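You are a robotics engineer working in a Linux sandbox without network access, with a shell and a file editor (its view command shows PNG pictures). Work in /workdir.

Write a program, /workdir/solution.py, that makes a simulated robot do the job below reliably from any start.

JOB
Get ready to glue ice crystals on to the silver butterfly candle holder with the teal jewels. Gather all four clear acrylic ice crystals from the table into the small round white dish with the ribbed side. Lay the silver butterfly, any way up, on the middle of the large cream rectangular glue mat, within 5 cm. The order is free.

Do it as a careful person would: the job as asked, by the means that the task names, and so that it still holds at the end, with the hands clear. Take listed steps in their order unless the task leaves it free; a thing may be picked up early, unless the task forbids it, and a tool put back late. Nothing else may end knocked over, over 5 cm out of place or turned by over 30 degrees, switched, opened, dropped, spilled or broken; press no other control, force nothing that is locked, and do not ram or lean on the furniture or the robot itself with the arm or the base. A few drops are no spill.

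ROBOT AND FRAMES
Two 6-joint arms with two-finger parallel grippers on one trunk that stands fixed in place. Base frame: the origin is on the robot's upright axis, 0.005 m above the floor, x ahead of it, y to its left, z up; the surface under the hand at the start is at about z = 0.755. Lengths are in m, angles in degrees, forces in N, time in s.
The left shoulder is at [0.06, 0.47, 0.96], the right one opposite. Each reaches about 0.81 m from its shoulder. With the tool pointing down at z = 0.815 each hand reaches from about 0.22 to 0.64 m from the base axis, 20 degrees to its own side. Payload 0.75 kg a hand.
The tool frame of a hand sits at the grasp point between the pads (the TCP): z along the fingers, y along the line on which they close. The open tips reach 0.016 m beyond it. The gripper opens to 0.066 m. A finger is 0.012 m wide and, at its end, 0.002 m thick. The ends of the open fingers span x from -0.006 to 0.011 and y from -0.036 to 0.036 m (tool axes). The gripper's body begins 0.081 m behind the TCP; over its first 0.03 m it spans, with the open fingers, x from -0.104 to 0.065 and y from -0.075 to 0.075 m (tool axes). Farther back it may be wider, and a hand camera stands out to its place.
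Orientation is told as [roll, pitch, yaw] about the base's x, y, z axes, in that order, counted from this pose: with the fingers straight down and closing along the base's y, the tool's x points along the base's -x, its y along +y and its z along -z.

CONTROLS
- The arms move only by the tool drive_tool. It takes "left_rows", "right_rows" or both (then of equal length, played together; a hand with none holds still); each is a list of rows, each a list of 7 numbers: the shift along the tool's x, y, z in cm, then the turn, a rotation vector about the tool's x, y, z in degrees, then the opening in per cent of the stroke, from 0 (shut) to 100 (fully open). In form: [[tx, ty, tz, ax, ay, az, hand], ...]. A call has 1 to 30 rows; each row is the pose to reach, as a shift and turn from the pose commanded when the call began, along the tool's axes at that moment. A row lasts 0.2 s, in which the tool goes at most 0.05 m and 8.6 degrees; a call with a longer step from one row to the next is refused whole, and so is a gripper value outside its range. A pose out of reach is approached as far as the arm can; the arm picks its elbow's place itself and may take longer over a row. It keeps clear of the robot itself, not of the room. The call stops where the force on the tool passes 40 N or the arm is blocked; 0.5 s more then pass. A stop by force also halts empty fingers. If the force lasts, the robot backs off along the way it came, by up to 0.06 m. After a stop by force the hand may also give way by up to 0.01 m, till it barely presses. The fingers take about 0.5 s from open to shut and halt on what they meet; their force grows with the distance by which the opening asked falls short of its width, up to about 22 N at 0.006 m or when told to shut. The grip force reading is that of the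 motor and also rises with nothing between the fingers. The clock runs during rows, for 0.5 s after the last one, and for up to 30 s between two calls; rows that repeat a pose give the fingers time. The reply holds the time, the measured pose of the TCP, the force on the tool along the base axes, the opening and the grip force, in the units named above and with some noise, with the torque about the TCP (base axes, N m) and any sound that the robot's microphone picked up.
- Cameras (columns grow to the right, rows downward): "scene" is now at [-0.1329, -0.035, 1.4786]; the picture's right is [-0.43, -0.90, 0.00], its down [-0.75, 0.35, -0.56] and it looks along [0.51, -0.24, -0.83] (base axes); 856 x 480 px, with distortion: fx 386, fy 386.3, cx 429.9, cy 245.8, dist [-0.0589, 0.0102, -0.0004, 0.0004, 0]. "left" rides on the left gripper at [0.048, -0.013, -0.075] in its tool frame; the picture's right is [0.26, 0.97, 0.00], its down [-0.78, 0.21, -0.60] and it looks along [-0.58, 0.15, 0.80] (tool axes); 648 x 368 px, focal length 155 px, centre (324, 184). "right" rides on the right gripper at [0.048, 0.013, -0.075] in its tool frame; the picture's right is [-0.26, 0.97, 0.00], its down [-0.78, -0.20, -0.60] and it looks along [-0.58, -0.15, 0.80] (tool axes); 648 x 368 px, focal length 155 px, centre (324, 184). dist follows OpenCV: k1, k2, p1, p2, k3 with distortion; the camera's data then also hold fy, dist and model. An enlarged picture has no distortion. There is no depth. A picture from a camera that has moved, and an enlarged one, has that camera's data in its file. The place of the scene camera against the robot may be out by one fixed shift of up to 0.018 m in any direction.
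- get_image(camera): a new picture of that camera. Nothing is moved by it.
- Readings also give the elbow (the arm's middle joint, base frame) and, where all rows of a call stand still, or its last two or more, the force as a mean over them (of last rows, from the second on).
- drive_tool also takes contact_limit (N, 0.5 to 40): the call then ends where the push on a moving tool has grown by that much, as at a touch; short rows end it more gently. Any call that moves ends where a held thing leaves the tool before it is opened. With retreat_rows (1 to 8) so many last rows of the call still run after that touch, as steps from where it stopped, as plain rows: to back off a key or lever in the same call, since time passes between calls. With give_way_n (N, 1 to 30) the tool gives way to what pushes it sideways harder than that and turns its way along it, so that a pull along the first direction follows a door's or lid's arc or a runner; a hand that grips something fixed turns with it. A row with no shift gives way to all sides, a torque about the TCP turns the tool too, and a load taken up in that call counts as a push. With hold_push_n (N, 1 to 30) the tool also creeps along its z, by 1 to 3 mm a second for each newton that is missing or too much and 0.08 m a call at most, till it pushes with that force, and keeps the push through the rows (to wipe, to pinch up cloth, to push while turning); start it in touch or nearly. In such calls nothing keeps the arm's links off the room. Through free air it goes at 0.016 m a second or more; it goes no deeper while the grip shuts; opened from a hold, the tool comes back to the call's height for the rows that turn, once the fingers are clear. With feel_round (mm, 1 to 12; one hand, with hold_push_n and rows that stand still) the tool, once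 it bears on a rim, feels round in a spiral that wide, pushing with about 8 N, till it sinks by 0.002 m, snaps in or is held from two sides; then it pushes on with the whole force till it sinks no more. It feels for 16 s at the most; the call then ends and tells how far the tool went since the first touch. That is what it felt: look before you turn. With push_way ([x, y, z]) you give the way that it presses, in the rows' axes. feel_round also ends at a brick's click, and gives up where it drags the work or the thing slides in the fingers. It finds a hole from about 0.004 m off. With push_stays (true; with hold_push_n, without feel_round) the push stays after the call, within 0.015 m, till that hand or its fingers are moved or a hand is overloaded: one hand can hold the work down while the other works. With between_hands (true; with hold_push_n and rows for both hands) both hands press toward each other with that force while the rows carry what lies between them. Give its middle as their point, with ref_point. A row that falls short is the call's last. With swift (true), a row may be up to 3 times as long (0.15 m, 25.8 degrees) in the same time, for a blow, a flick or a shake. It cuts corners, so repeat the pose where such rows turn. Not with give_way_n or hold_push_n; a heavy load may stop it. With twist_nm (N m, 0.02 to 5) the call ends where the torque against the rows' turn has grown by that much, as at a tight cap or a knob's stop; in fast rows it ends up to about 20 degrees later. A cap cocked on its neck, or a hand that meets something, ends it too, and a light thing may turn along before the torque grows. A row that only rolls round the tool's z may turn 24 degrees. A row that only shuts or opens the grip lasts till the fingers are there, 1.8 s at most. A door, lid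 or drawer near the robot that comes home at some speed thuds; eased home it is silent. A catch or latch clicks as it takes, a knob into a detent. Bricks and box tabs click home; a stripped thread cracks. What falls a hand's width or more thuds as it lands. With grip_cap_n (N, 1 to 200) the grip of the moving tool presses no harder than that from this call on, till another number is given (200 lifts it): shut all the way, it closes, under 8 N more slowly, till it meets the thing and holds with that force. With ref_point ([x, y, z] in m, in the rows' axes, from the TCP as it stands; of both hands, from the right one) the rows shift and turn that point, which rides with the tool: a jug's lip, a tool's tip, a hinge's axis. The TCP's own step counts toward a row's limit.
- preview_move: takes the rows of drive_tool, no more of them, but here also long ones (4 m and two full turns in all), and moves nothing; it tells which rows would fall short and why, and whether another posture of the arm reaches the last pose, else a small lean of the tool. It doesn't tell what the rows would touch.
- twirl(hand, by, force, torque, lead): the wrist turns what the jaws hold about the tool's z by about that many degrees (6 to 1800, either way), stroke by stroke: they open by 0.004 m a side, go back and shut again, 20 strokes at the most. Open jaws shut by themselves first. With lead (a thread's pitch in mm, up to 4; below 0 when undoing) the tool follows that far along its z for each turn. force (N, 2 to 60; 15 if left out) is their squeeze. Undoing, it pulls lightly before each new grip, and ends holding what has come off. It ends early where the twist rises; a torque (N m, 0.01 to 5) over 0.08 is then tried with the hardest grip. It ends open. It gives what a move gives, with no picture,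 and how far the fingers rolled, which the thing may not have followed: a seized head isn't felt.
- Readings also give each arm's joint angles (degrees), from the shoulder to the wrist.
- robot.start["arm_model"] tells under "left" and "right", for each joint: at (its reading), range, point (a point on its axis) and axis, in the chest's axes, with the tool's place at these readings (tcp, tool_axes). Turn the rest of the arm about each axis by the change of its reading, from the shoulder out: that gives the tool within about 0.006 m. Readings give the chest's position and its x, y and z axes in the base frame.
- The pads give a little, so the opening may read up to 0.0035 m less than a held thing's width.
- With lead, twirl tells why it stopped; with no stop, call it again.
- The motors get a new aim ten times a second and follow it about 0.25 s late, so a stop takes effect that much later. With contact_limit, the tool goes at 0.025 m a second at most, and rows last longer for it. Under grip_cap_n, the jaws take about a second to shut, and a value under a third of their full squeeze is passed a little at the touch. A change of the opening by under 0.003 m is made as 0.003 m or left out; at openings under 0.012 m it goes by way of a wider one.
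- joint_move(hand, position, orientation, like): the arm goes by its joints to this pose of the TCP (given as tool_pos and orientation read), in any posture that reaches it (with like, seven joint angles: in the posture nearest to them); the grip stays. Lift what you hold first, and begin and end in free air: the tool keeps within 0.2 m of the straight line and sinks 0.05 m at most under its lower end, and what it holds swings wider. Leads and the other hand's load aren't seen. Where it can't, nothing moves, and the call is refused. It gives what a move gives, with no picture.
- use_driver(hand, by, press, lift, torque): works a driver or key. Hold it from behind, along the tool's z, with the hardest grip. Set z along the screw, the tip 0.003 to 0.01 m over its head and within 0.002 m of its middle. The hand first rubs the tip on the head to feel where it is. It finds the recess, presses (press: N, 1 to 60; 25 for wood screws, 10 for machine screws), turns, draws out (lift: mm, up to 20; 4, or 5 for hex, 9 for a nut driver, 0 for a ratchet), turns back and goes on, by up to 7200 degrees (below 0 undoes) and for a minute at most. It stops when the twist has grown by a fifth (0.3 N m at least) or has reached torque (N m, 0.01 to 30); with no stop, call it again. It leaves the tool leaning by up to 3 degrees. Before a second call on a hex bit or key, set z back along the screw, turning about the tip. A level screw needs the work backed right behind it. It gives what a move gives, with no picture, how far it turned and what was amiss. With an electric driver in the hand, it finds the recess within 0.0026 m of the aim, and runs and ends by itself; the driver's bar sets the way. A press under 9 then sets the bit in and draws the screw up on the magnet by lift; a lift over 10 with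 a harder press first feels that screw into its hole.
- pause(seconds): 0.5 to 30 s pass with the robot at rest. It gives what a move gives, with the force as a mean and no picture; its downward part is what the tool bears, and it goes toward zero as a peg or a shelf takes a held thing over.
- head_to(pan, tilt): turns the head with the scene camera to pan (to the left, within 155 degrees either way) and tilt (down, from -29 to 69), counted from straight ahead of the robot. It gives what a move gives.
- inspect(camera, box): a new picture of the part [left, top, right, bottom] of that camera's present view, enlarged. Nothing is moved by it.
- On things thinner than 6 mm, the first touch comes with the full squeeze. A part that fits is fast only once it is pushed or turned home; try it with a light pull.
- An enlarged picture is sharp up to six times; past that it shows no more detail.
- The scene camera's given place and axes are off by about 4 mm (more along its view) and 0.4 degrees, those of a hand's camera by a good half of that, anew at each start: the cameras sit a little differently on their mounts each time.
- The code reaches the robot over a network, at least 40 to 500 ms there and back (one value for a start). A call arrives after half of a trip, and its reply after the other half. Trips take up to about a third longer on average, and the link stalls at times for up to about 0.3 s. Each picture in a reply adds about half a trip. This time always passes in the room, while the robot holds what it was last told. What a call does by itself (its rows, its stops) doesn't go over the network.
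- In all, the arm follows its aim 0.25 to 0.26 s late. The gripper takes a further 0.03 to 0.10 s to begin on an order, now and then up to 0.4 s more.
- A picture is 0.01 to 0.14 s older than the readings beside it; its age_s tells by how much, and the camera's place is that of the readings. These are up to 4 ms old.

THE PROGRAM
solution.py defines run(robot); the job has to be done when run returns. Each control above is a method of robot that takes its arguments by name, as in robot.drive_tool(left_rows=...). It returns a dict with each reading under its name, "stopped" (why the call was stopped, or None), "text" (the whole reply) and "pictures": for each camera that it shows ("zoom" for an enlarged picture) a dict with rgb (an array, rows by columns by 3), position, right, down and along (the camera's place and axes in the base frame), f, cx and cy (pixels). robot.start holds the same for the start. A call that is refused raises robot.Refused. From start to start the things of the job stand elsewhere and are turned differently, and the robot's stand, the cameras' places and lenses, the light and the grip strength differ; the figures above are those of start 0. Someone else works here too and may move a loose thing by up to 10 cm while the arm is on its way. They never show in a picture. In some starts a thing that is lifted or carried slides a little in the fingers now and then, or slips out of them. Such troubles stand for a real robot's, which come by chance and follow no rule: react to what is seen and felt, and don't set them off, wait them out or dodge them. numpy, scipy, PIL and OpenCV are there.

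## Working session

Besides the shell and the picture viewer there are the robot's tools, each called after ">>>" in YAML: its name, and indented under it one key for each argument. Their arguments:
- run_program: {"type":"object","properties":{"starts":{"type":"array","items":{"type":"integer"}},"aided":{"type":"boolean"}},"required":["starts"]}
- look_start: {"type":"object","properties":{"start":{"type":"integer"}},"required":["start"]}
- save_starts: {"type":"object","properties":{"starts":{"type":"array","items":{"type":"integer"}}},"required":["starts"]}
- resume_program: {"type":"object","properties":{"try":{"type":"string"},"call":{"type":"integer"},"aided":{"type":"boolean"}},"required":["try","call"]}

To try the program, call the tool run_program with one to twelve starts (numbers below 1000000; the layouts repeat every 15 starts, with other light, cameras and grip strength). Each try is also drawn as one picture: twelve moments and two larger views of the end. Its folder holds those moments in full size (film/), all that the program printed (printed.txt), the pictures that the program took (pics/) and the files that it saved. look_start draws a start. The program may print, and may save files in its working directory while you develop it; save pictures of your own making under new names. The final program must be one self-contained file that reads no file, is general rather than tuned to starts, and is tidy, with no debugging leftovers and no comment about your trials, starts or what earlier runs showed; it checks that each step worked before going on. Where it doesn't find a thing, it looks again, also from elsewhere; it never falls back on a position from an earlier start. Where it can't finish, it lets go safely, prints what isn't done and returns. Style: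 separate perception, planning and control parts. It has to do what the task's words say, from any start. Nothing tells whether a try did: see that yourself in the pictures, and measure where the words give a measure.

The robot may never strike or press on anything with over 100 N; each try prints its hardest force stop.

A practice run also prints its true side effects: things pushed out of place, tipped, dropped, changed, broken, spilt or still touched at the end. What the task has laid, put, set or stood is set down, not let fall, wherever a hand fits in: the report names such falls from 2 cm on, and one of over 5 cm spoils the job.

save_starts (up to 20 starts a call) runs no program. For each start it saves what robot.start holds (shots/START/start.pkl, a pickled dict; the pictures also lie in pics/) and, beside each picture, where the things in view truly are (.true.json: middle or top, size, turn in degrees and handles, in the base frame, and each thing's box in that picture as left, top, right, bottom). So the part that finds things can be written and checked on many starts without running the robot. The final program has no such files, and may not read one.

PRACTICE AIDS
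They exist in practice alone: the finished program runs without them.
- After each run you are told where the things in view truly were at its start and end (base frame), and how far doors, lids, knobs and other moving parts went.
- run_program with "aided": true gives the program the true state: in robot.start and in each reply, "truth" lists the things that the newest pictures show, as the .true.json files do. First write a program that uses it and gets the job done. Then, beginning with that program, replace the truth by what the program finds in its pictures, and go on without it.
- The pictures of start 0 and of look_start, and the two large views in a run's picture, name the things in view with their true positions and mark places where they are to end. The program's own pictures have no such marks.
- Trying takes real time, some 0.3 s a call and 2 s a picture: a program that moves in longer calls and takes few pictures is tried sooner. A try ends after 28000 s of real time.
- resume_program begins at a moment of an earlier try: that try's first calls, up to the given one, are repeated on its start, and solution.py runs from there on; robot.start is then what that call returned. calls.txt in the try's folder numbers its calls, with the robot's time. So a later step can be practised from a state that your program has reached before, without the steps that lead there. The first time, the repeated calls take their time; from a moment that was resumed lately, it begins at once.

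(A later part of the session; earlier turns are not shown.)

View /workdir/tmp/ov0.png

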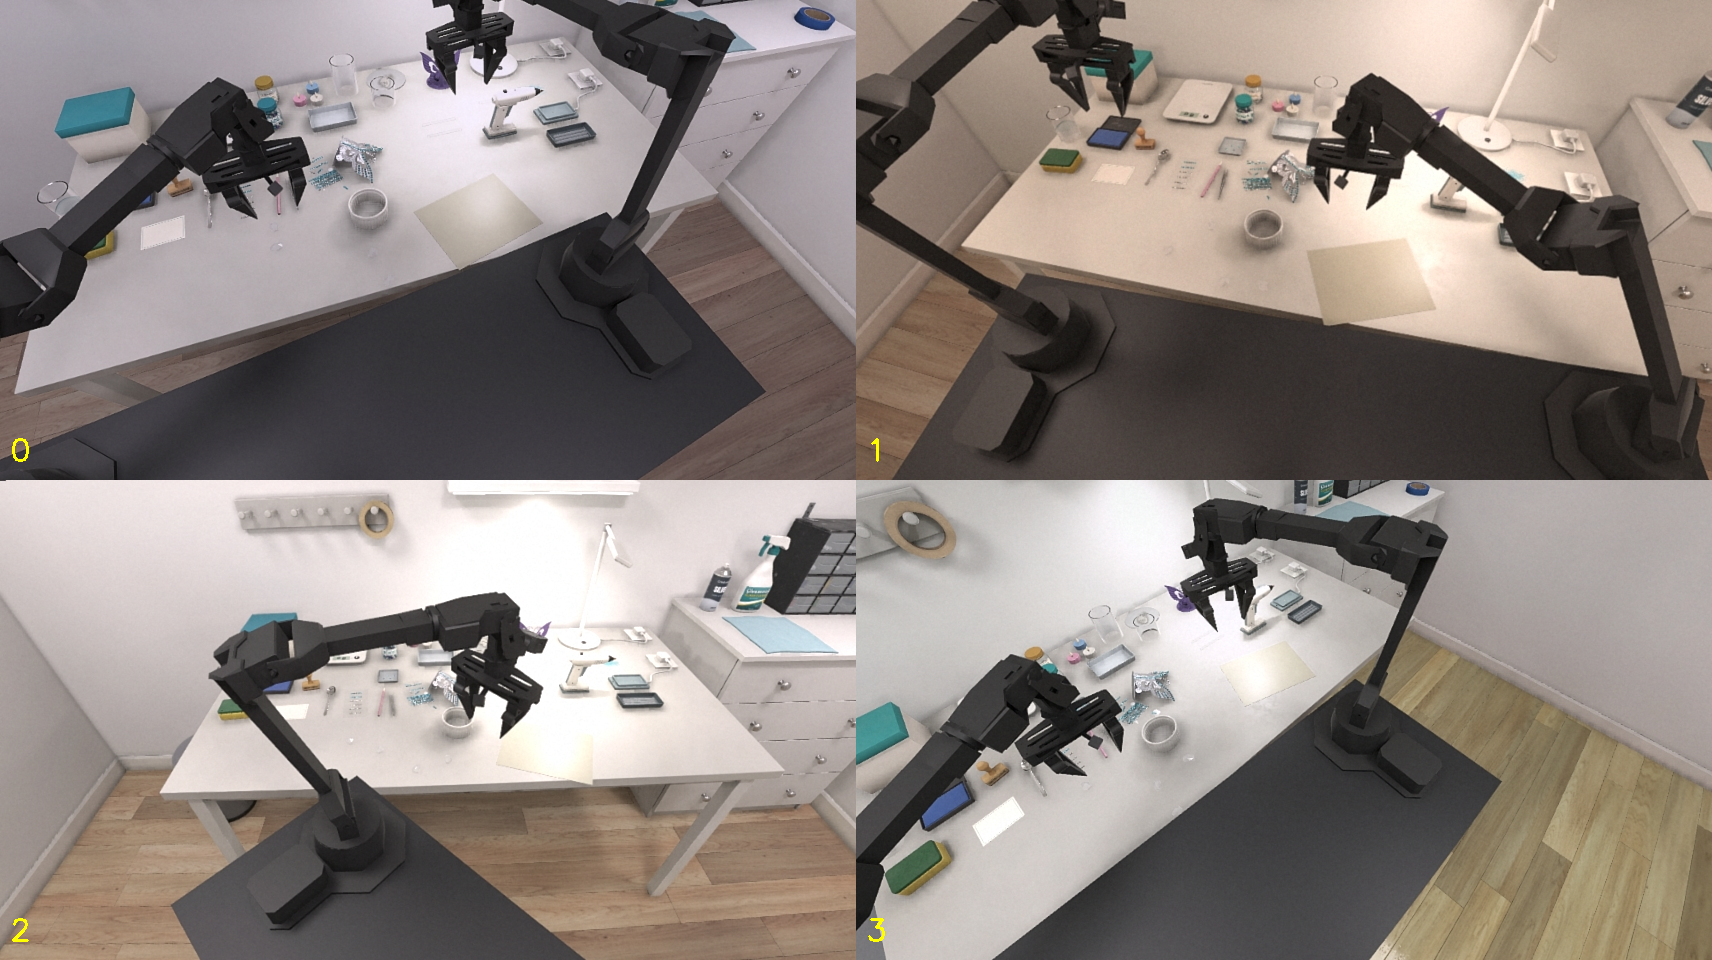

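View /workdir/tmp/ov1.png

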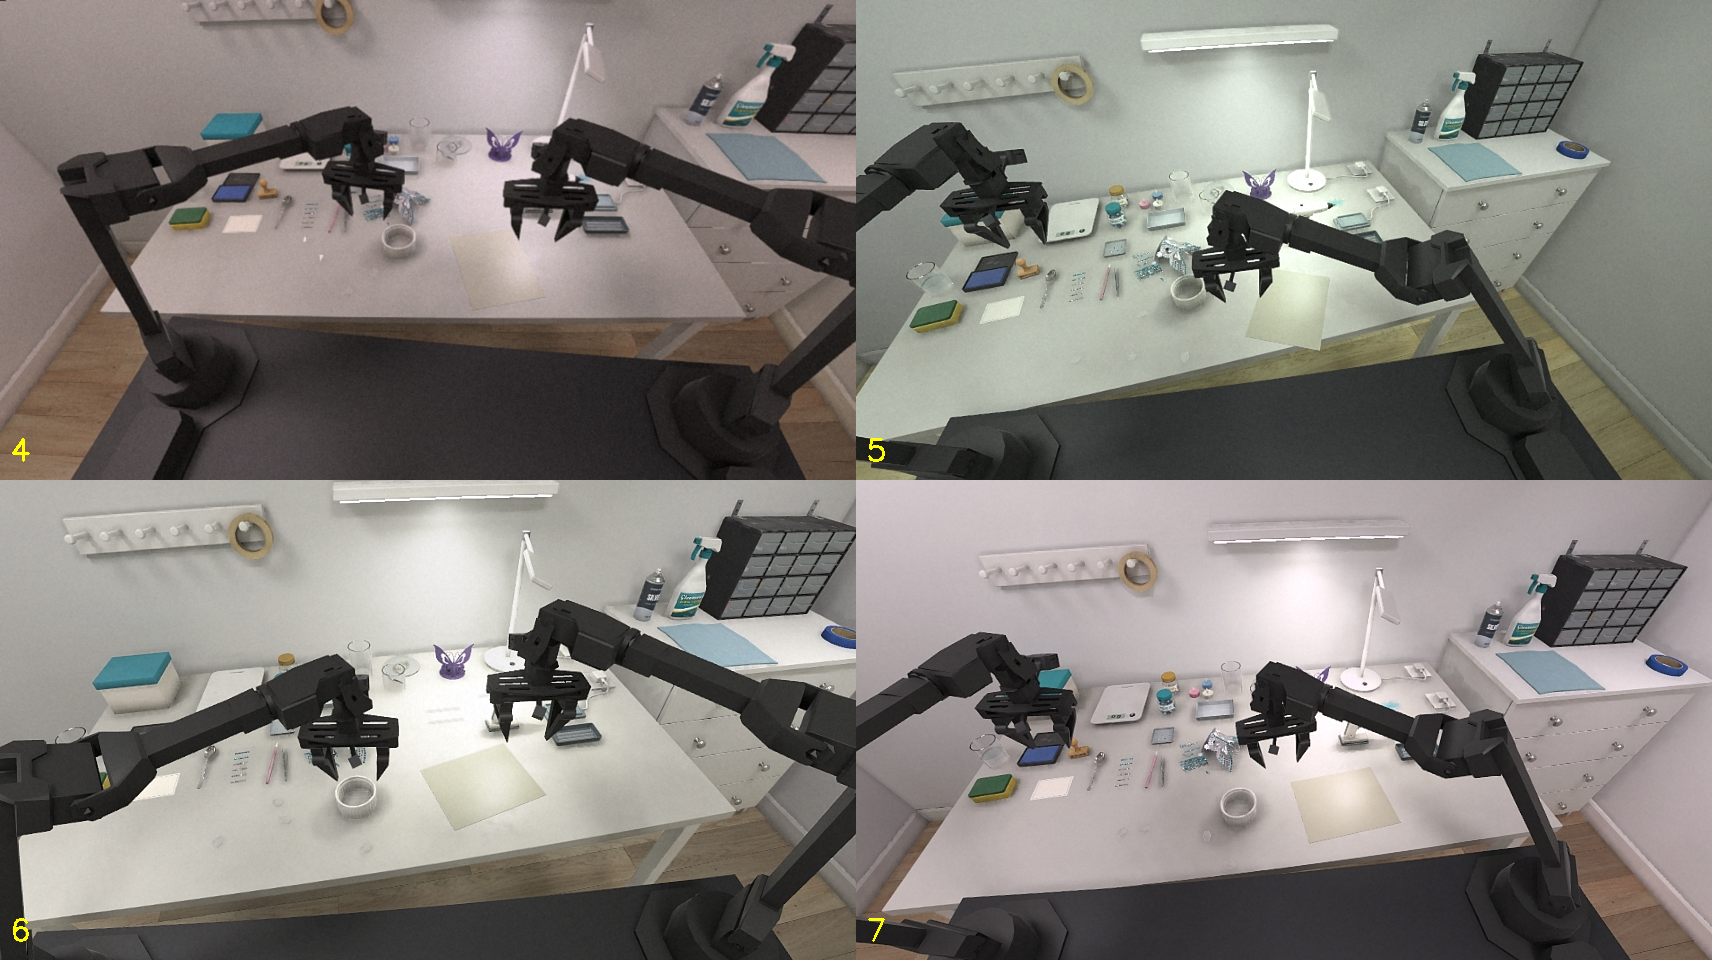

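View /workdir/tmp/ov2.png

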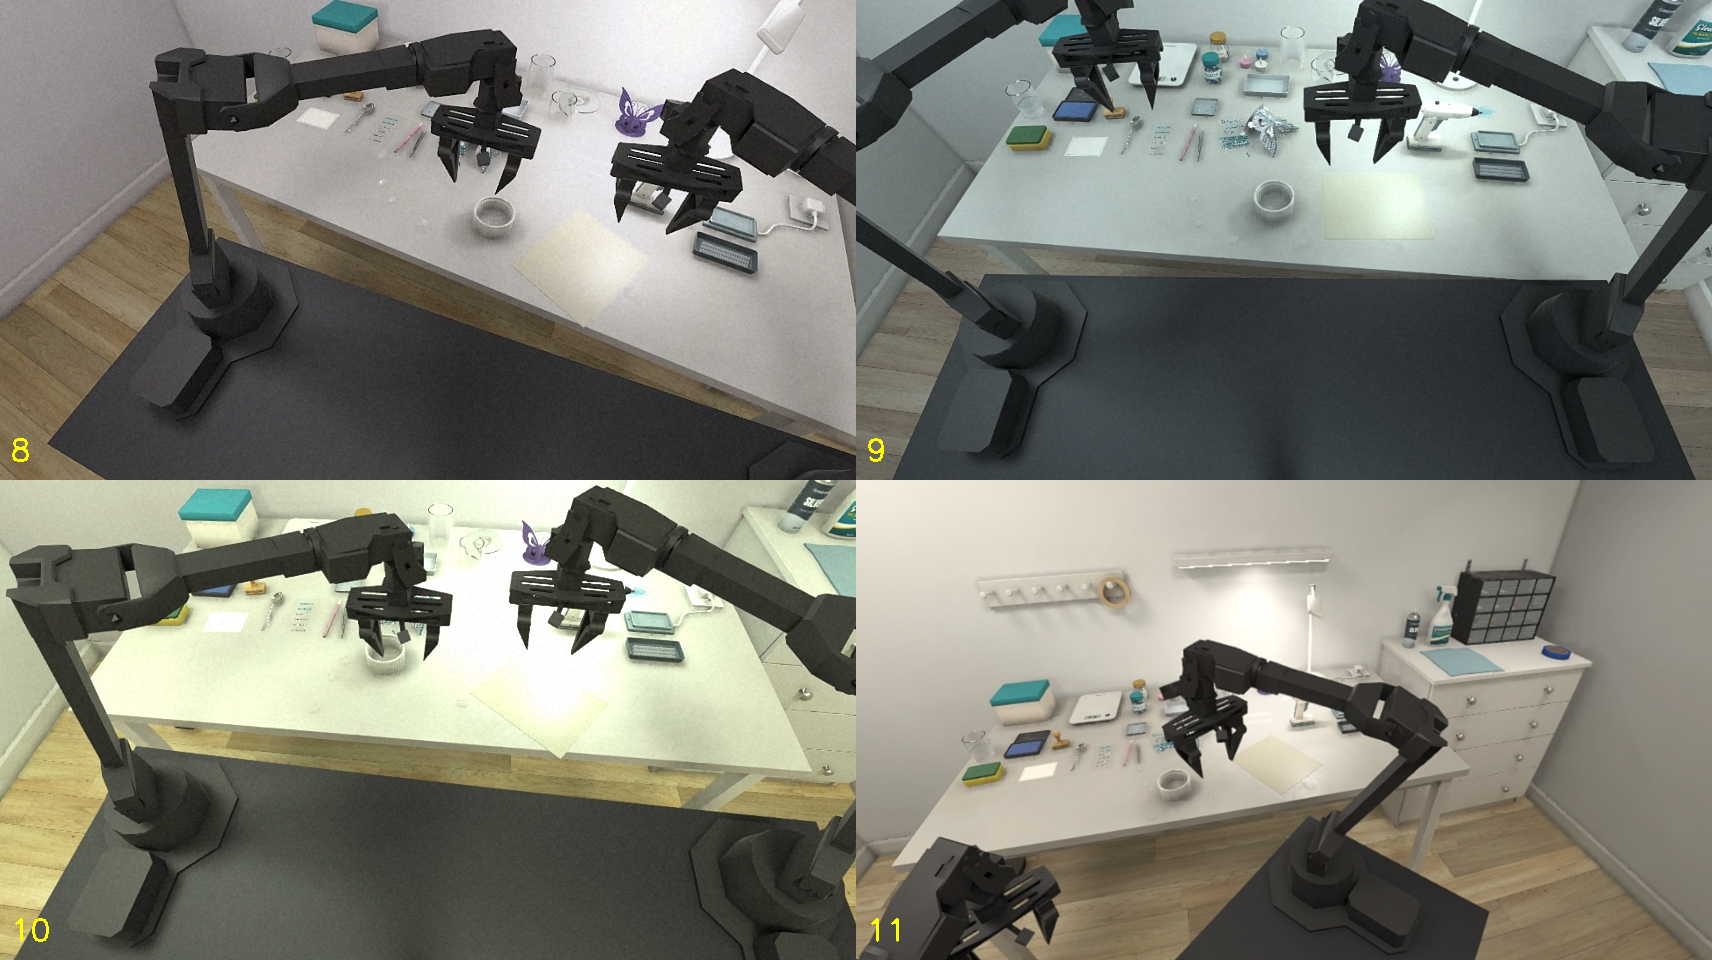

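```bash
cd /workdir && cat > solution.py <<'E'
import numpy as np, cv2, pickle, time
def proj(p, P):
    d=np.array(P)-p['position']; z=d@p['along']; x=d@p['right']/z; y=d@p['down']/z
    if 'dist' in p:
        k1,k2,p1,p2,k3=p['dist']; r=x*x+y*y; s=1+k1*r+k2*r*r+k3*r**3
        x,y=x*s+2*p1*x*y+p2*(r+2*x*x), y*s+p1*(r+2*y*y)+2*p2*x*y
    return p['cx']+p['f']*x, p['cy']+p.get('fy',p['f'])*y
def show(r):
    print({k:v for k,v in r.items() if k not in('pictures','truth','text','arm_model')}, list(r.get('pictures',{})))
def run(robot):
    r=robot.joint_move(hand='left',position=[0.10,0.75,1.10],orientation=[0,0,80]); show(r); print(r['text'])
    r=robot.joint_move(hand='right',position=[0.10,-0.75,1.10],orientation=[0,0,-80]); show(r)
    r=robot.drive_tool(left_rows=[[0,0,-1,0,0,0,100]]); show(r); print(r['text'])
    r=robot.get_image(camera='scene'); show(r); print(r['text'])
    p=r['pictures']['scene']
    for t in r['truth']:
        if 'centre' in t and any(k in t['name'] for k in('crystal','dish','butterfly')):
            u,v=proj(p,t['centre']); w=856/12;h=480/12
            z=robot.inspect(camera='scene',box=[int(u-w),int(v-h),int(u+w),int(v+h)])
            q=z['pictures']['zoom']; print(t,{a:(b if a!='rgb' else b.shape) for a,b in q.items()})
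    print(z['text'], z['truth'])
    r=robot.preview_move(left_rows=[[0,0,-60,0,0,0,100]]); show(r); print(r['text'])
E
```

```text
(no output)
```

>>> run_program:
  starts: [0]
  aided: true

```text
start 0: the program ran to its end; ended at 9 s after 10 calls; force stops 0; side effects: none; picture: runs/002_start0/film.png
truly, at the start (base frame, m): acrylic ice crystal middle [0.442, 0.069, 0.763], turned 81.0 degrees; bead dish top [0.443, -0.153, 0.763], turned -157.0 degrees; acrylic ice crystal middle [0.5, 0.061, 0.763], turned -176.0 degrees; acrylic ice crystal middle [0.337, -0.121, 0.763], turned 134.0 degrees; acrylic ice crystal middle [0.258, -0.129, 0.763], turned -57.0 degrees; jewelled butterfly candle holder middle [0.618, -0.186, 0.774], turned 147.0 degrees; silicone glue mat middle [0.33, -0.382, 0.756], turned -83.0 degrees; bead dish middle [0.443, -0.153, 0.778], turned -157.0 degrees; hot glue stick middle [0.575, -0.56, 0.867], turned -97.0 degrees; tweezers leg middle [0.581, 0.0, 0.76], turned to -0.0 degrees (shut 0.0, open 4.0); tweezers middle [0.587, -0.005, 0.76], turned 0.0 degrees; seven-stone rhinestone strip middle [0.564, 0.111, 0.757], turned -93.0 degrees; wax gem picker middle [0.604, 0.029, 0.759], turned -11.0 degrees; seven-stone rhinestone strip middle [0.584, 0.11, 0.757], turned -93.0 degrees; glue gun trigger middle [0.57, -0.6, 0.832], slid to -0.0 (shut 0.0, open 0.008); cordless glue gun middle [0.568, -0.618, 0.819], turned -97.0 degrees
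truly, at the end (base frame, m): acrylic ice crystal middle [0.442, 0.069, 0.763], turned 81.0 degrees; bead dish top [0.443, -0.153, 0.763], turned -157.0 degrees; acrylic ice crystal middle [0.5, 0.061, 0.763], turned -176.0 degrees; acrylic ice crystal middle [0.337, -0.121, 0.763], turned 134.0 degrees; acrylic ice crystal middle [0.258, -0.129, 0.763], turned -57.0 degrees; jewelled butterfly candle holder middle [0.618, -0.186, 0.774], turned 147.0 degrees; silicone glue mat middle [0.33, -0.382, 0.756], turned -83.0 degrees
truly, parts that move: tweezers leg turns from 0 (shut) to 4 (open) degrees: -0 at the start, -0 to -0 on the way, -0 at the end; glue gun trigger slides from 0 (shut) to 8 (open) mm: -0 at the start, -0 to -0 on the way, -0 at the end
([-0.1329, -0.035 ,  1.4786]), 'right': array([-0.4267, -0.9044,  0.    ]), 'down': array([-0.749 ,  0.3534, -0.5604]), 'along': array([ 0.5068, -0.2391, -0.8282]), 'f': 2297.9, 'cx': 763.6, 'cy': 190.0, 'age_s': 0.122, 'rgb': (479, 856, 3)}
{'name': 'acrylic ice crystal', 'centre': [0.258, -0.129, 0.763], 'size': [0.026, 0.02, 0.014], 'yaw': -57.0, 'tilt': 0, 'foot_top_z': [0.755, 0.77]} {'position': array([-0.1329, -0.035 ,  1.4786]), 'right': array([-0.4267, -0.9044,  0.    ]), 'down': array([-0.749 ,  0.3534, -0.5604]), 'along': array([ 0.5068, -0.2391, -0.8282]), 'f': 2295.4, 'cx': 664.3, 'cy': 28.6, 'age_s': 0.135, 'rgb': (479, 856, 3)}
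{'name': 'jewelled butterfly candle holder', 'centre': [0.618, -0.186, 0.774], 'size': [0.129, 0.085, 0.108], 'yaw': 147.0, 'tilt': 113, 'foot_top_z': [0.714, 0.834]} {'position': array([-0.1329, -0.035 ,  1.4786]), 'right': array([-0.4267, -0.9044,  0.    ]), 'down': array([-0.749 ,  0.3534, -0.5604]), 'along': array([ 0.5068, -0.2391, -0.8282]), 'f': 2262.8, 'cx': 852.6, 'cy': 747.3, 'age_s': 0.125, 'rgb': (479, 856, 3)}
5.86 times; it has an f, cx and cy of its own [{'name': 'acrylic ice crystal', 'centre': [0.442, 0.069, 0.763], 'size': [0.027, 0.02, 0.014], 'yaw': 81.0, 'tilt': 0, 'foot_top_z': [0.755, 0.77]}, {'name': 'bead dish', 'top': [0.443, -0.153, 0.763], 'size': [0.058, 0.058], 'yaw': -157.0}, {'name': 'acrylic ice crystal', 'centre': [0.5, 0.061, 0.763], 'size': [0.027, 0.021, 0.014], 'yaw': -176.0, 'tilt': 0, 'foot_top_z': [0.755, 0.77]}, {'name': 'acrylic ice crystal', 'centre': [0.337, -0.121, 0.763], 'size': [0.024, 0.022, 0.014], 'yaw': 134.0, 'tilt': 0, 'foot_top_z': [0.755, 0.77]}, {'name': 'acrylic ice crystal', 'centre': [0.258, -0.129, 0.763], 'size': [0.026, 0.02, 0.014], 'yaw': -57.0, 'tilt': 0, 'foot_top_z': [0.755, 0.77]}, {'name': 'jewelled butterfly candle holder', 'centre': [0.618, -0.186, 0.774], 'size': [0.129, 0.085, 0.108], 'yaw': 147.0, 'tilt': 113, 'foot_top_z': [0.714, 0.834]}, {'name': 'silicone glue mat', 'centre': [0.33, -0.382, 0.756], 'size': [0.24, 0.19, 0.001], 'yaw': -83.0, 'tilt': 0, 'foot_top_z': [0.755, 0.757]}]
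{'stopped': None, 'left hand would fall short': 'row 1 (row 1: joint 5 at its end (1 is at the shoulder); short by 0.471 m and 0.0 degrees; no clear posture reaches the last pose from here)'} []
left hand would fall short: row 1 (row 1: joint 5 at its end (1 is at the shoulder); short by 0.471 m and 0.0 degrees; no clear posture reaches the last pose from here)
```

```bash
cd /workdir; ls runs/002_start0 runs/002_start0/pics runs/002_start0/film; cat runs/002_start0/calls.txt | cut -c1-200; head -50 runs/002_start0/printed.txt | cut -c1-900
```

```text
runs/002_start0:
calls.txt
film
film.png
pics
printed.txt
solution.py

runs/002_start0/film:
00_0s.png
01_0s.png
02_6s.png
03_6s.png
04_6s.png
05_6s.png
06_7s.png
07_7s.png
08_7s.png
09_7s.png
10_9s.png
11_9s.png

runs/002_start0/pics:
000_left.json
000_left.png
000_right.json
000_right.png
000_scene.json
000_scene.png
005_scene.json
005_scene.png
006_zoom.json
006_zoom.png
007_zoom.json
007_zoom.png
008_zoom.json
008_zoom.png
009_zoom.json
009_zoom.png
010_zoom.json
010_zoom.png
1 3.6 s joint_move
2 6.4 s joint_move
3 7.3 s drive_tool
4 7.5 s get_image
5 7.7 s inspect
6 8.0 s inspect
7 8.3 s inspect
8 8.6 s inspect
9 8.9 s inspect
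10 9.2 s preview_move
{'stopped': None, 'time_s': 3.6, 'left_tool_pos': [0.1019, 0.7528, 1.0929], 'left_orientation': [-0.1, 1.8, 79.4], 'left_ft_force': [3.3, 12.9, 7.3], 'left_ft_torque': [-0.39, -0.06, -0.07], 'left_grip_width': 0.0659, 'left_grasp_force': 0.0, 'left_joint angles': [-81.6, -12.4, 0.0, 97.3, 0.0, 97.0, -2.2], 'left_elbow': [0.0591, 0.464, 1.2661], 'right_tool_pos': [0.4314, -0.3817, 1.0525], 'right_orientation': [-0.2, 0.6, 0.2], 'right_ft_force': [0.6, -0.6, -0.9], 'right_ft_torque': [0.12, -0.05, 0.05], 'right_grip_width': 0.0659, 'right_grasp_force': 0.0, 'right_joint angles': [13.4, 4.7, 0.0, 85.7, -0.1, 90.3, 13.2], 'right_elbow': [0.1421, -0.4511, 1.254], 'chest position': [-0.0001, 0.0001, 0.96], 'chest axes': [[1.0, 0.0, 0.0], [0.0, 1.0, 0.0], [0.0, 0.0, 1.0]], 'head pan, tilt': [-25.3, 55.9]} []
time_s: 3.6
left_tool_pos: [0.1019, 0.7528, 1.0929]
left_orientation: [-0.1, 1.8, 79.4]
left_ft_force: [3.3, 12.9, 7.3]
left_ft_torque: [-0.39, -0.06, -0.07]
left_grip_width: 0.0659
left_grasp_force: 0.0
left_joint angles: [-81.6, -12.4, 0.0, 97.3, 0.0, 97.0, -2.2]
left_elbow: [0.0591, 0.464, 1.2661]
right_tool_pos: [0.4314, -0.3817, 1.0525]
right_orientation: [-0.2, 0.6, 0.2]
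right_ft_force: [0.6, -0.6, -0.9]
right_ft_torque: [0.12, -0.05, 0.05]
right_grip_width: 0.0659
right_grasp_force: 0.0
right_joint angles: [13.4, 4.7, 0.0, 85.7, -0.1, 90.3, 13.2]
right_elbow: [0.1421, -0.4511, 1.254]
chest position: [-0.0001, 0.0001, 0.96]
chest axes: [[1.0, 0.0, 0.0], [0.0, 1.0, 0.0], [0.0, 0.0, 1.0]]
head pan, tilt: [-25.3, 55.9]
{'stopped': None, 'time_s': 6.4, 'left_tool_pos': [0.1011, 0.7528, 1.0927], 'left_orientation': [-0.1, 1.8, 79.9], 'left_ft_force': [2.2, 10.7, 5.5], 'left_ft_torque': [-0.25, 0.04, 0.0], 'left_grip_width': 0.0659, 'left_grasp_force': 0.0, 'left_joint angles': [-81.8, -12.5, 0.0, 97.4, 0.0, 96.9, -2.0], 'left_elbow': [0.0589, 0.4631, 1.2661], 'right_tool_pos': [0.1013, -0.7548, 1.0927], 'right_orientation': [0.0, 1.1, -80.0], 'right_ft_force': [3.6, -14.4, 5.9], 'right_ft_torque': [-0.32, 0.08, -0.05], 'right_grip_width': 0.0659, 'right_grasp_force': 0.0, 'right_joint angles': [-81.7, -12.6, 0.0, 97.5, 0.0, 96.2, -1.7], 'right_elbow': [0.059, -0.4629, 1.2661], 'chest position': [-0.0001, 0.0001, 0.96], 'chest axes': [[1.0, -0.0001, 0.0], [0.0001, 1.0, 0.0], [0.0, 0.0, 1.0]], 'head pan, tilt': [-25.3, 55.9]} []
{'stopped': None, 'time_s': 7.3, 'left_tool_pos': [0.1003, 0.7514, 1.099], 'left_orientation': [-0.1, 2.1, 79.9], 'left_ft_force': [0.1, 0.7, -8.6], 'left_ft_torque': [0.38, -0.07, -0.01], 'left_grip_width': 0.0659, 'left_grasp_force': 0.1, 'left_joint angles': [-81.8, -12.5, 0.0, 96.2, 0.0, 98.4, -2.0], 'left_elbow': [0.0589, 0.4631, 1.2661], 'right_tool_pos': [0.1008, -0.7547, 1.0929], 'right_orientation': [0.0, 1.0, -80.1], 'right_ft_force': [3.4, -14.6, 5.1], 'right_ft_torque': [-0.33, 0.07, -0.06], 'right_grip_width': 0.0659, 'right_grasp_force': 0.0, 'right_joint angles': [-81.8, -12.6, 0.0, 97.5, 0.0, 96.2, -1.8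], 'right_elbow': [0.059, -0.4629, 1.2661], "left joints allow a turn about the tool's z of": [170.0, -170.0], 'chest position': [-0.0001, 0.0001, 0.96], 'chest axes': [[1.0, 0.0, 0.0], [0.0, 1.0, 0.0], [0.0, 0.0, 1.0]], 'head pan, tilt': [-25.3, 55.9]} []
time_s: 7.3
left_tool_pos: [0.1003, 0.7514, 1.099]
left_orientation: [-0.1, 2.1, 79.9]
left_ft_force: [0.1, 0.7, -8.6]
left_ft_torque: [0.38, -0.07, -0.01]
left_grip_width: 0.0659
left_grasp_force: 0.1
left_joint angles: [-81.8, -12.5, 0.0, 96.2, 0.0, 98.4, -2.0]
left_elbow: [0.0589, 0.4631, 1.2661]
right_tool_pos: [0.1008, -0.7547, 1.0929]
right_orientation: [0.0, 1.0, -80.1]
right_ft_force: [3.4, -14.6, 5.1]
right_ft_torque: [-0.33, 0.07, -0.06]
right_grip_width: 0.0659
right_grasp_force: 0.0
right_joint angles: [-81.8, -12.6, 0.0, 97.5, 0.0, 96.2, -1.8]
right_elbow: [0.059, -0.4629, 1.2661]
left joints allow a turn about the tool's z of: [170.0, -170.0]
chest position: [-0.0001, 0.0001, 0.96]
chest axes: [[1.0, 0.0, 0.0], [0.0, 1.0, 0.0], [0.0, 0.0, 1.0]]
head pan, tilt: [-25.3, 55.9]
{'stopped': None, 'taken': ''} ['scene']
taken
{'name': 'acrylic ice crystal', 'centre': [0.442, 0.069, 0.763], 'size': [0.027, 0.02, 0.014], 'yaw': 81.0, 'tilt': 0, 'foot_top_z': [0.755, 0.77]} {'position': array([-0.1329, -0.035 ,  1.4786]), 'right': array([-0.4267, -0.9044,  0.    ]), 'down': array([-0.749 ,  0.3534, -0.5604]), 'along': array([ 0.5068, -0.2391, -0.8282]), 'f': 2240.3, 'cx': 1321.0, 'cy': 226.0, 'age_s': 0.11, 'rgb': (479, 856, 3)}
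{'name': 'acrylic ice crystal', 'centre': [0.5, 0.061, 0.763], 'size': [0.027, 0.021, 0.014], 'yaw': -176.0, 'tilt': 0, 'foot_top_z': [0.755, 0.77]} {'position': array([-0.1329, -0.035 ,  1.4786]), 'right': array([-0.4267, -0.9044,  0.    ]), 'down': array([-0.749 ,  0.3534, -0.5604]), 'along': array([ 0.5068, -0.2391, -0.8282]), 'f': 2237.6, 'cx': 1332.3, 'cy': 344.7, 'age_s': 0.133, 'rgb': (479, 856, 3)}
{'name': 'acrylic ice crystal', 'centre': [0.337, -0.121, 0.763], 'size': [0.024, 0.022, 0.014], 'yaw': 134.0, 'tilt': 0, 'foot_top_z': [0.755, 0.77]} {'position': array([-0.1329, -0.035 ,  1.4786]), 'right': array([-0.4267, -0.9044,  0.    ]), 'down': array([-0.749 ,  0.3534, -0.5604]), 'along': array([ 0.5068, -0.2391, -0.8282]), 'f': 2297.9, 'cx': 763.6, 'cy': 190.0, 'age_s': 0.122, 'rgb': (479, 856, 3)}
{'name': 'acrylic ice crystal', 'centre': [0.258, -0.129, 0.763], 'size': [0.026, 0.02, 0.014], 'yaw': -57.0, 'tilt': 0, 'foot_top_z': [0.755, 0.77]} {'position': array([-0.1329, -0.035 ,  1.4786]), 'right': array([-0.4267, -0.9044,  0.    ]), 'down': array([-0.749 ,  0.3534, -0.5604]), 'along': array([ 0.5068, -0.2391, -0.8282]), 'f': 2295.4, 'cx': 664.3, 'cy': 28.6, 'age_s': 0.135, 'rgb': (479, 856, 3)}
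```

View /workdir/runs/002_start0/film.png

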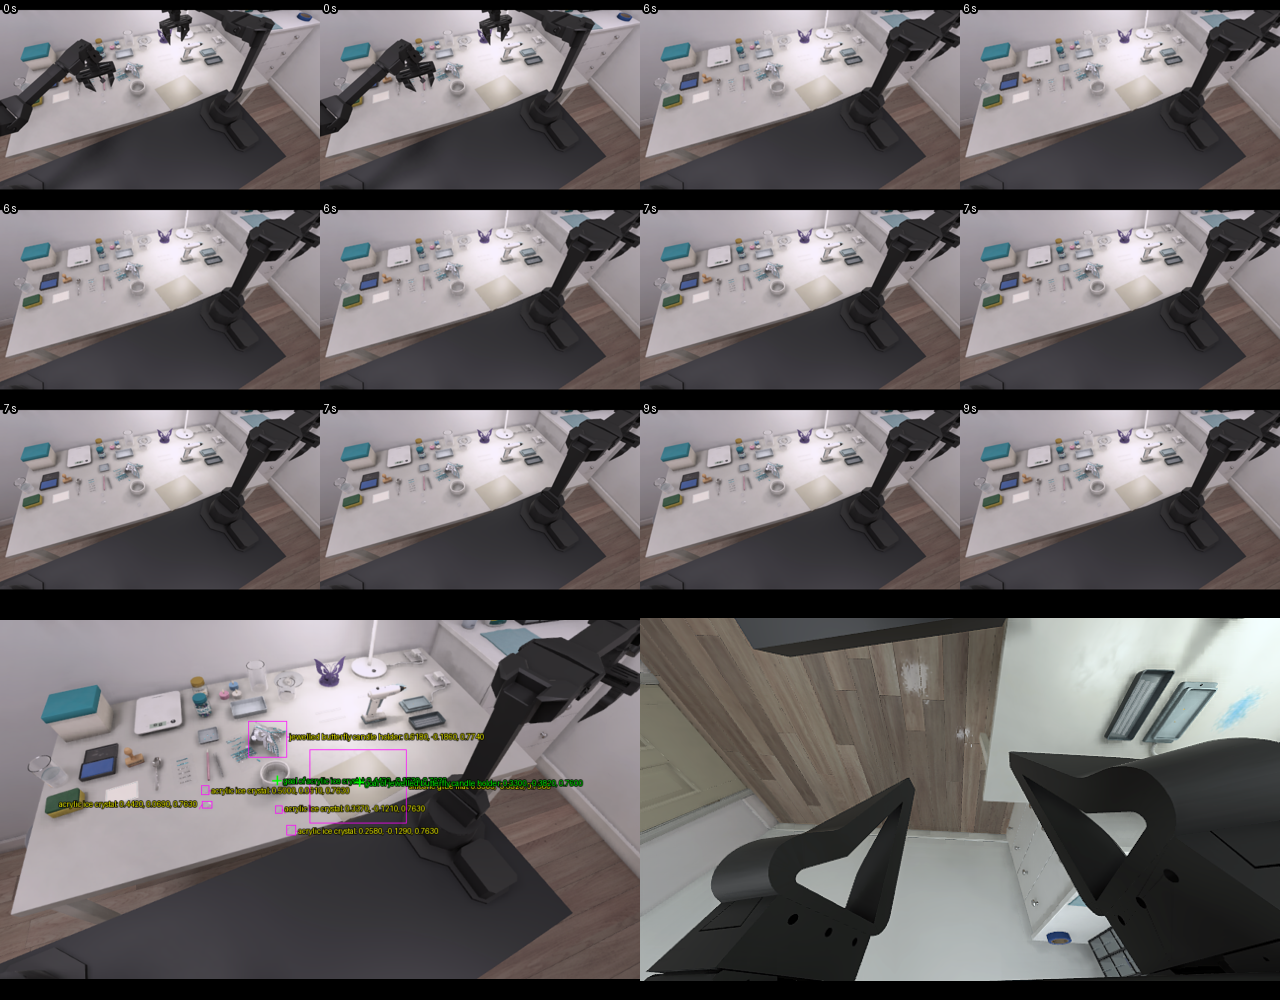

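```bash
cd /workdir && python3 -c "
import cv2,numpy as np
a=[cv2.imread(f'runs/002_start0/pics/{i:03d}_zoom.png')[:479] for i in (6,8,9,10)]
cv2.imwrite('tmp/a.png',np.vstack([np.hstack(a[:2]),np.hstack(a[2:])]))
"
```

```text
(no output)
```

View /workdir/tmp/a.png

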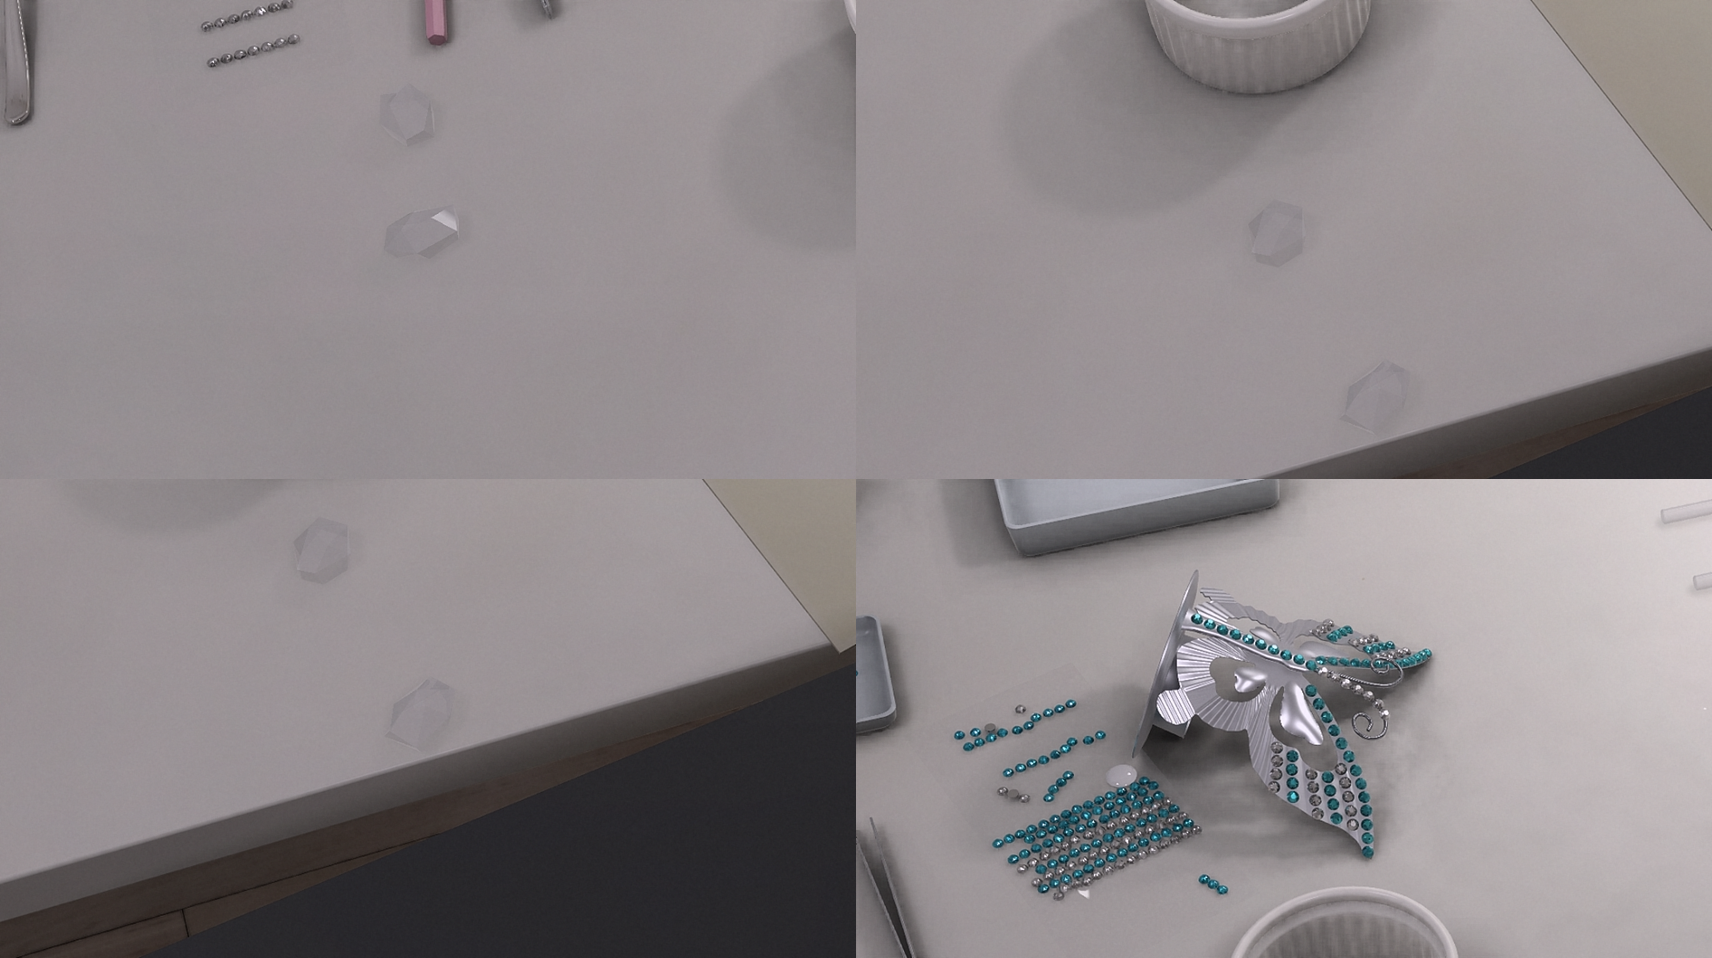

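```bash
cd /workdir && cat > dev/lib0.py <<'E'
import numpy as np, cv2, pickle, time, json
from scipy.spatial.transform import Rotation as Rot
DOWN=np.diag([-1.,1.,-1.])
def unit(v): v=np.asarray(v,float); return v/np.linalg.norm(v)
def rpy2R(a): return Rot.from_euler('xyz',a,degrees=True).as_matrix()@DOWN
def R2rpy(R): return Rot.from_matrix(R@DOWN).as_euler('xyz',degrees=True)
def proj(p, P):
    d=np.array(P,float)-p['position']; z=d@p['along']; x=d@p['right']/z; y=d@p['down']/z
    if 'dist' in p:
        k1,k2,p1,p2,k3=p['dist']; r=x*x+y*y; s=1+k1*r+k2*r*r+k3*r**3
        x,y=x*s+2*p1*x*y+p2*(r+2*x*x), y*s+p1*(r+2*y*y)+2*p2*x*y
    return np.stack([p['cx']+p['f']*x, p['cy']+p.get('fy',p['f'])*y],-1)
def frame(z,y):
    z=unit(z); y=unit(np.asarray(y,float)-z*(z@y)); return np.stack([np.cross(y,z),y,z],1)
class Kin:
    def __init__(s,m,chest):
        s.m={k:np.array(v,float) for k,v in m.items()}; s.c=np.array(chest)
    def fk(s,q):
        m=s.m; p=m['tcp'].copy(); R=m['tool_axes'].T.copy()
        for j in (6,5,4,3,1,0):
            Q=Rot.from_rotvec(unit(m['axis'][j])*np.radians(q[j]-m['at'][j])).as_matrix()
            p=m['point'][j]+Q@(p-m['point'][j]); R=Q@R
        return p+s.c,R
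    def ik(s,p,R,q0):
        from scipy.optimize import least_squares
        def f(x):
            a,B=s.fk(np.insert(x,2,0)); return np.r_[(a-p)*5,Rot.from_matrix(B@R.T).as_rotvec()]
        r=least_squares(f,np.delete(q0,2)); return np.insert(r.x,2,0)
class Arm:
    def __init__(s,robot,side):
        s.robot=robot; s.side=side; s.kin=Kin(robot.start['arm_model'][side],robot.start['chest position'])
        s.sh=s.kin.m['point'][1]+s.kin.c
        s.read(robot.start); s.cp=s.p.copy(); s.cR=s.R.copy(); s.open=100
    def read(s,r):
        k=s.side; s.r=r; s.p=np.array(r[k+'_tool_pos']); s.R=rpy2R(r[k+'_orientation']); s.q=np.array(r[k+'_joint angles']); s.F=np.array(r[k+'_ft_force']); s.w=r[k+'_grip_width']; s.gf=r[k+'_grasp_force']
    def log(s,tag=''):
        qc=s.kin.ik(s.cp,s.cR,s.q)
        print(tag,s.side,'t',s.r['time_s'],'cmd',s.cp.round(4),'err mm',((s.p-s.cp)*1000).round(1),'rot',Rot.from_matrix(s.R@s.cR.T).as_rotvec(degrees=True).round(1),'dq',np.delete(s.q-qc,2).round(2),'F',s.F,'w',s.w,s.gf,s.r['stopped'])
    def jump(s,p,R,**kw):
        r=s.robot.joint_move(hand=s.side,position=[float(v) for v in p],orientation=[float(v) for v in R2rpy(R)],**kw); s.cp=np.array(p,float); s.cR=R; s.read(r); return r
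    def go(s,p=None,R=None,open=None,step=0.03,turn=7,hold=0,**kw):
        p=s.cp if p is None else np.array(p,float); R=s.cR if R is None else R
        if open is not None: s.open=open
        d=s.cR.T@(p-s.cp); w=Rot.from_matrix(s.cR.T@R).as_rotvec(degrees=True)
        n=int(max(1,np.ceil(np.linalg.norm(d)/step),np.ceil(np.linalg.norm(w)/turn))); n=min(n,30-hold)
        rows=[[float(v) for v in np.r_[d*100*min(1,i/n),w*min(1,i/n),s.open]] for i in range(1,n+1+hold)]
        r=s.robot.drive_tool(**{s.side+'_rows':rows},**kw); s.cp=p; s.cR=R; s.read(r); return r
def zoom_at(robot,cam,pic,P,k):
    u,v=proj(pic,P); H,W=pic['rgb'].shape[:2]; w=W/2/k;h=H/2/k
    u=np.clip(u,w,W-w); v=np.clip(v,h,H-h)
    return robot.inspect(camera=cam,box=[int(round(u-w)),int(round(v-h)),int(round(u+w)),int(round(v+h))])
def things(r,key): return [t for t in r['truth'] if key in t['name'] and 'centre' in t]
np.set_printoptions(suppress=True,linewidth=200)
E
cat dev/lib0.py - > solution.py <<'E'
def run(robot):
    L=Arm(robot,'left'); Rr=Arm(robot,'right')
    Rr.jump([0.10,-0.75,1.10],rpy2R([0,0,-80]))
    r=robot.get_image(camera='scene')
    b=things(r,'butterfly')[0]; print(b); c=np.array(b['centre'])
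    zoom_at(robot,'scene',r['pictures']['scene'],c,6)
    cr=things(r,'crystal')
    for az,tilt,d in [(-35,35,0.12),(-35,60,0.13),(-90,50,0.13),(-120,45,0.14),(10,50,0.13),(50,45,0.13)]:
        a=np.radians(az);t=np.radians(tilt)
        z=np.array([np.cos(a)*np.sin(t),np.sin(a)*np.sin(t),-np.cos(t)])
        R=frame(z,[np.sin(a),-np.cos(a),0])
        try:
            L.jump(c-z*d+[0,0,0.05],R); L.log('view')
        except robot.Refused as e: print(az,tilt,e); continue
        g=robot.get_image(camera='left'); print(things(g,'butterfly'))
        zoom_at(robot,'left',g['pictures']['left'],c,2.2)
    t=np.array(cr[0]['centre']); print(cr[0])
    L.jump(t+[0,0,0.2],rpy2R([0,0,0])); L.log('hover')
    for h in (0.1,0.06,0.04,0.03):
        L.go(t+[0,0,h]); L.log('h')
        g=robot.get_image(camera='left'); zoom_at(robot,'left',g['pictures']['left'],t,2.5)
    for d in ([2,0,0],[2,0,0],[2,0,0],[2,0,0],[-2,0,0],[-2,0,0],[-2,0,0],[-2,0,0],[0,2,0],[0,2,0],[0,2,0],[0,-2,0],[0,-2,0],[0,-2,0],[0,0,0],[0,0,0]):
        L.go(L.cp+np.array(d)/1000); L.log(str(d))
    for i in range(16):
        L.go(L.cp+[0,0,-0.002]); L.log('down')
    g=robot.get_image(camera='left'); zoom_at(robot,'left',g['pictures']['left'],t,2.5)
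    for i in range(8):
        L.go(L.cp+[0,0,0.004]); L.log('up')
    r=L.go(L.cp+[0,0,-0.04],step=0.002,contact_limit=4); L.log('contact'); print(r['text'])
E
```

```text
(no output)
```

>>> run_program:
  starts: [1]
  aided: true

```text
start 1: the program ran to its end; ended at 91 s after 73 calls; force stops 0; side effects: none; picture: runs/003_start1/film.png
truly, at the start (base frame, m): acrylic ice crystal middle [0.421, 0.298, 0.761], turned 3.0 degrees; bead dish top [0.417, 0.167, 0.762], turned -88.0 degrees; acrylic ice crystal middle [0.331, 0.376, 0.761], turned -34.0 degrees; acrylic ice crystal middle [0.276, 0.225, 0.761], turned -35.0 degrees; acrylic ice crystal middle [0.279, 0.138, 0.761], turned -152.0 degrees; jewelled butterfly candle holder middle [0.612, 0.132, 0.772], turned 152.0 degrees; silicone glue mat middle [0.341, -0.084, 0.754], turned 109.0 degrees; bead dish middle [0.417, 0.167, 0.777], turned -88.0 degrees; hot glue stick middle [0.602, -0.245, 0.865], turned -92.0 degrees; seven-stone rhinestone strip middle [0.531, 0.423, 0.755], turned -88.0 degrees; hot glue stick middle [0.645, -0.122, 0.757], turned -92.0 degrees; seven-stone rhinestone strip middle [0.551, 0.423, 0.755], turned -88.0 degrees; cordless glue gun middle [0.6, -0.303, 0.818], turned -92.0 degrees; tweezers leg middle [0.558, 0.314, 0.758], turned to -0.0 degrees (shut 0.0, open 4.0); spare rhinestone sheet middle [0.581, 0.425, 0.754], turned -88.0 degrees; wax gem picker middle [0.579, 0.345, 0.757], turned -6.0 degrees
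truly, at the end (base frame, m): acrylic ice crystal middle [0.421, 0.298, 0.761], turned 3.0 degrees; bead dish top [0.417, 0.167, 0.762], turned -88.0 degrees; acrylic ice crystal middle [0.331, 0.376, 0.761], turned -34.0 degrees; acrylic ice crystal middle [0.276, 0.225, 0.761], turned -35.0 degrees; acrylic ice crystal middle [0.279, 0.138, 0.761], turned -152.0 degrees; jewelled butterfly candle holder middle [0.612, 0.132, 0.772], turned 152.0 degrees; silicone glue mat middle [0.341, -0.084, 0.754], turned 109.0 degrees; bead dish middle [0.417, 0.167, 0.777], turned -88.0 degrees; tweezers leg middle [0.558, 0.314, 0.758], turned to -0.0 degrees (shut 0.0, open 4.0); tweezers middle [0.565, 0.309, 0.758], turned 5.0 degrees; three-stone rhinestone strip middle [0.558, 0.242, 0.755], turned 119.0 degrees; three-stone rhinestone strip middle [0.561, 0.228, 0.755], turned 110.0 degrees; wax gem picker middle [0.579, 0.345, 0.757], turned -6.0 degrees; three-stone rhinestone strip middle [0.566, 0.231, 0.755], turned 108.0 degrees; four-stone rhinestone strip middle [0.571, 0.213, 0.755], turned 106.0 degrees; four-stone rhinestone strip middle [0.576, 0.215, 0.755], turned 104.0 degrees
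truly, parts that move: tweezers leg turns from 0 (shut) to 4 (open) degrees: -0 at the start, -0 to -0 on the way, -0 at the end
1] rot [-0.1  0.1 -1. ] dq [-0.09 -1.2   0.28  0.27  0.98 -1.23] F [-9.7  6.2 24.5] w 0.0648 0.0 None
up left t 81.4 cmd [0.421 0.298 0.767] err mm [-1.5  0.7  3.2] rot [-0.1  0.2 -1. ] dq [-0.09 -0.63  0.29  0.17  0.4  -1.23] F [-12.1   6.6  18.9] w 0.065 0.0 None
up left t 82.5 cmd [0.421 0.298 0.771] err mm [-1.8  1.  -0.7] rot [ 0.   0.3 -0.6] dq [-0.09 -0.07  0.32  0.17  0.02 -0.93] F [-7.7  4.5 10.6] w 0.0655 0.0 None
up left t 83.7 cmd [0.421 0.298 0.775] err mm [-2.2  1.2 -4.5] rot [ 0.1  0.4 -0. ] dq [-0.09  0.48  0.35  0.17 -0.47 -0.23] F [-3.9  0.9  2.5] w 0.066 0.0 None
up left t 84.8 cmd [0.421 0.298 0.779] err mm [-3.   1.6 -8.3] rot [0.1 0.7 0.4] dq [-0.09  1.03  0.39  0.27 -0.77  0.07] F [-0.2  0.4 -0.6] w 0.066 0.1 None
up left t 86.2 cmd [0.421 0.298 0.783] err mm [ -5.2   2.5 -12. ] rot [0.5 1.3 0.4] dq [-0.09  1.58  0.44  0.17 -0.57  0.17] F [ 3.7 -0.8 -5.3] w 0.066 0.0 None
up left t 87.3 cmd [0.421 0.298 0.787] err mm [ -7.6   4.  -16. ] rot [0.8 2.  0.3] dq [-0.09  2.12  0.51  0.17 -0.37  0.07] F [ 4.7 -2.7 -6.9] w 0.066 0.1 None
up left t 88.5 cmd [0.421 0.298 0.791] err mm [ -9.1   4.3 -17.6] rot [0.9 2.3 0.3] dq [-0.09  2.26  0.58  0.17 -0.38 -0.03] F [ 1.5 -0.5 -8.6] w 0.066 0.1 None
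contact left t 90.7 cmd [0.421 0.298 0.751] err mm [-5.8  3.  22.4] rot [0.6 1.4 0.3] dq [-0.09 -3.33  0.31  0.07  4.59  0.07] F [ 1.5 -0.4 -1.9] w 0.066 0.1 stopped in row 6 (left hand): the force on the tool changed by as much as was asked; the commanded pose now lies on the row's line, as far along as the tool got
time_s: 90.7
left_tool_pos: [0.4152, 0.301, 0.7734]
left_orientation: [0.6, 1.4, 0.3]
left_ft_force: [1.5, -0.4, -1.9]
left_ft_torque: [-0.22, -0.27, 0.03]
left_grip_width: 0.066
left_grasp_force: 0.1
left_joint angles: [25.4, 28.7, 0.0, 108.9, 0.1, 44.0, 25.5]
left_elbow: [0.2369, 0.3859, 1.194]
right_tool_pos: [0.1002, -0.7514, 1.089]
right_orientation: [0.2, 2.6, -80.1]
right_ft_force: [0.6, -3.3, 3.5]
right_ft_torque: [0.36, 0.07, -0.01]
right_grip_width: 0.066
right_grasp_force: 0.1
right_joint angles: [-81.9, -12.4, 0.0, 98.0, 0.1, 97.0, -1.8]
right_elbow: [0.059, -0.4639, 1.2659]
left joints allow a turn about the tool's z of: [200.0, -150.0]
chest position: [0.0001, 0.0001, 0.96]
chest axes: [[1.0, 0.0, 0.0], [0.0, 1.0, 0.0], [0.0, 0.0, 1.0]]
head pan, tilt: [10.8, 53.4]
stopped in row 6 (left hand): the force on the tool changed by as much as was asked; the commanded pose now lies on the row's line, as far along as the tool got
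```

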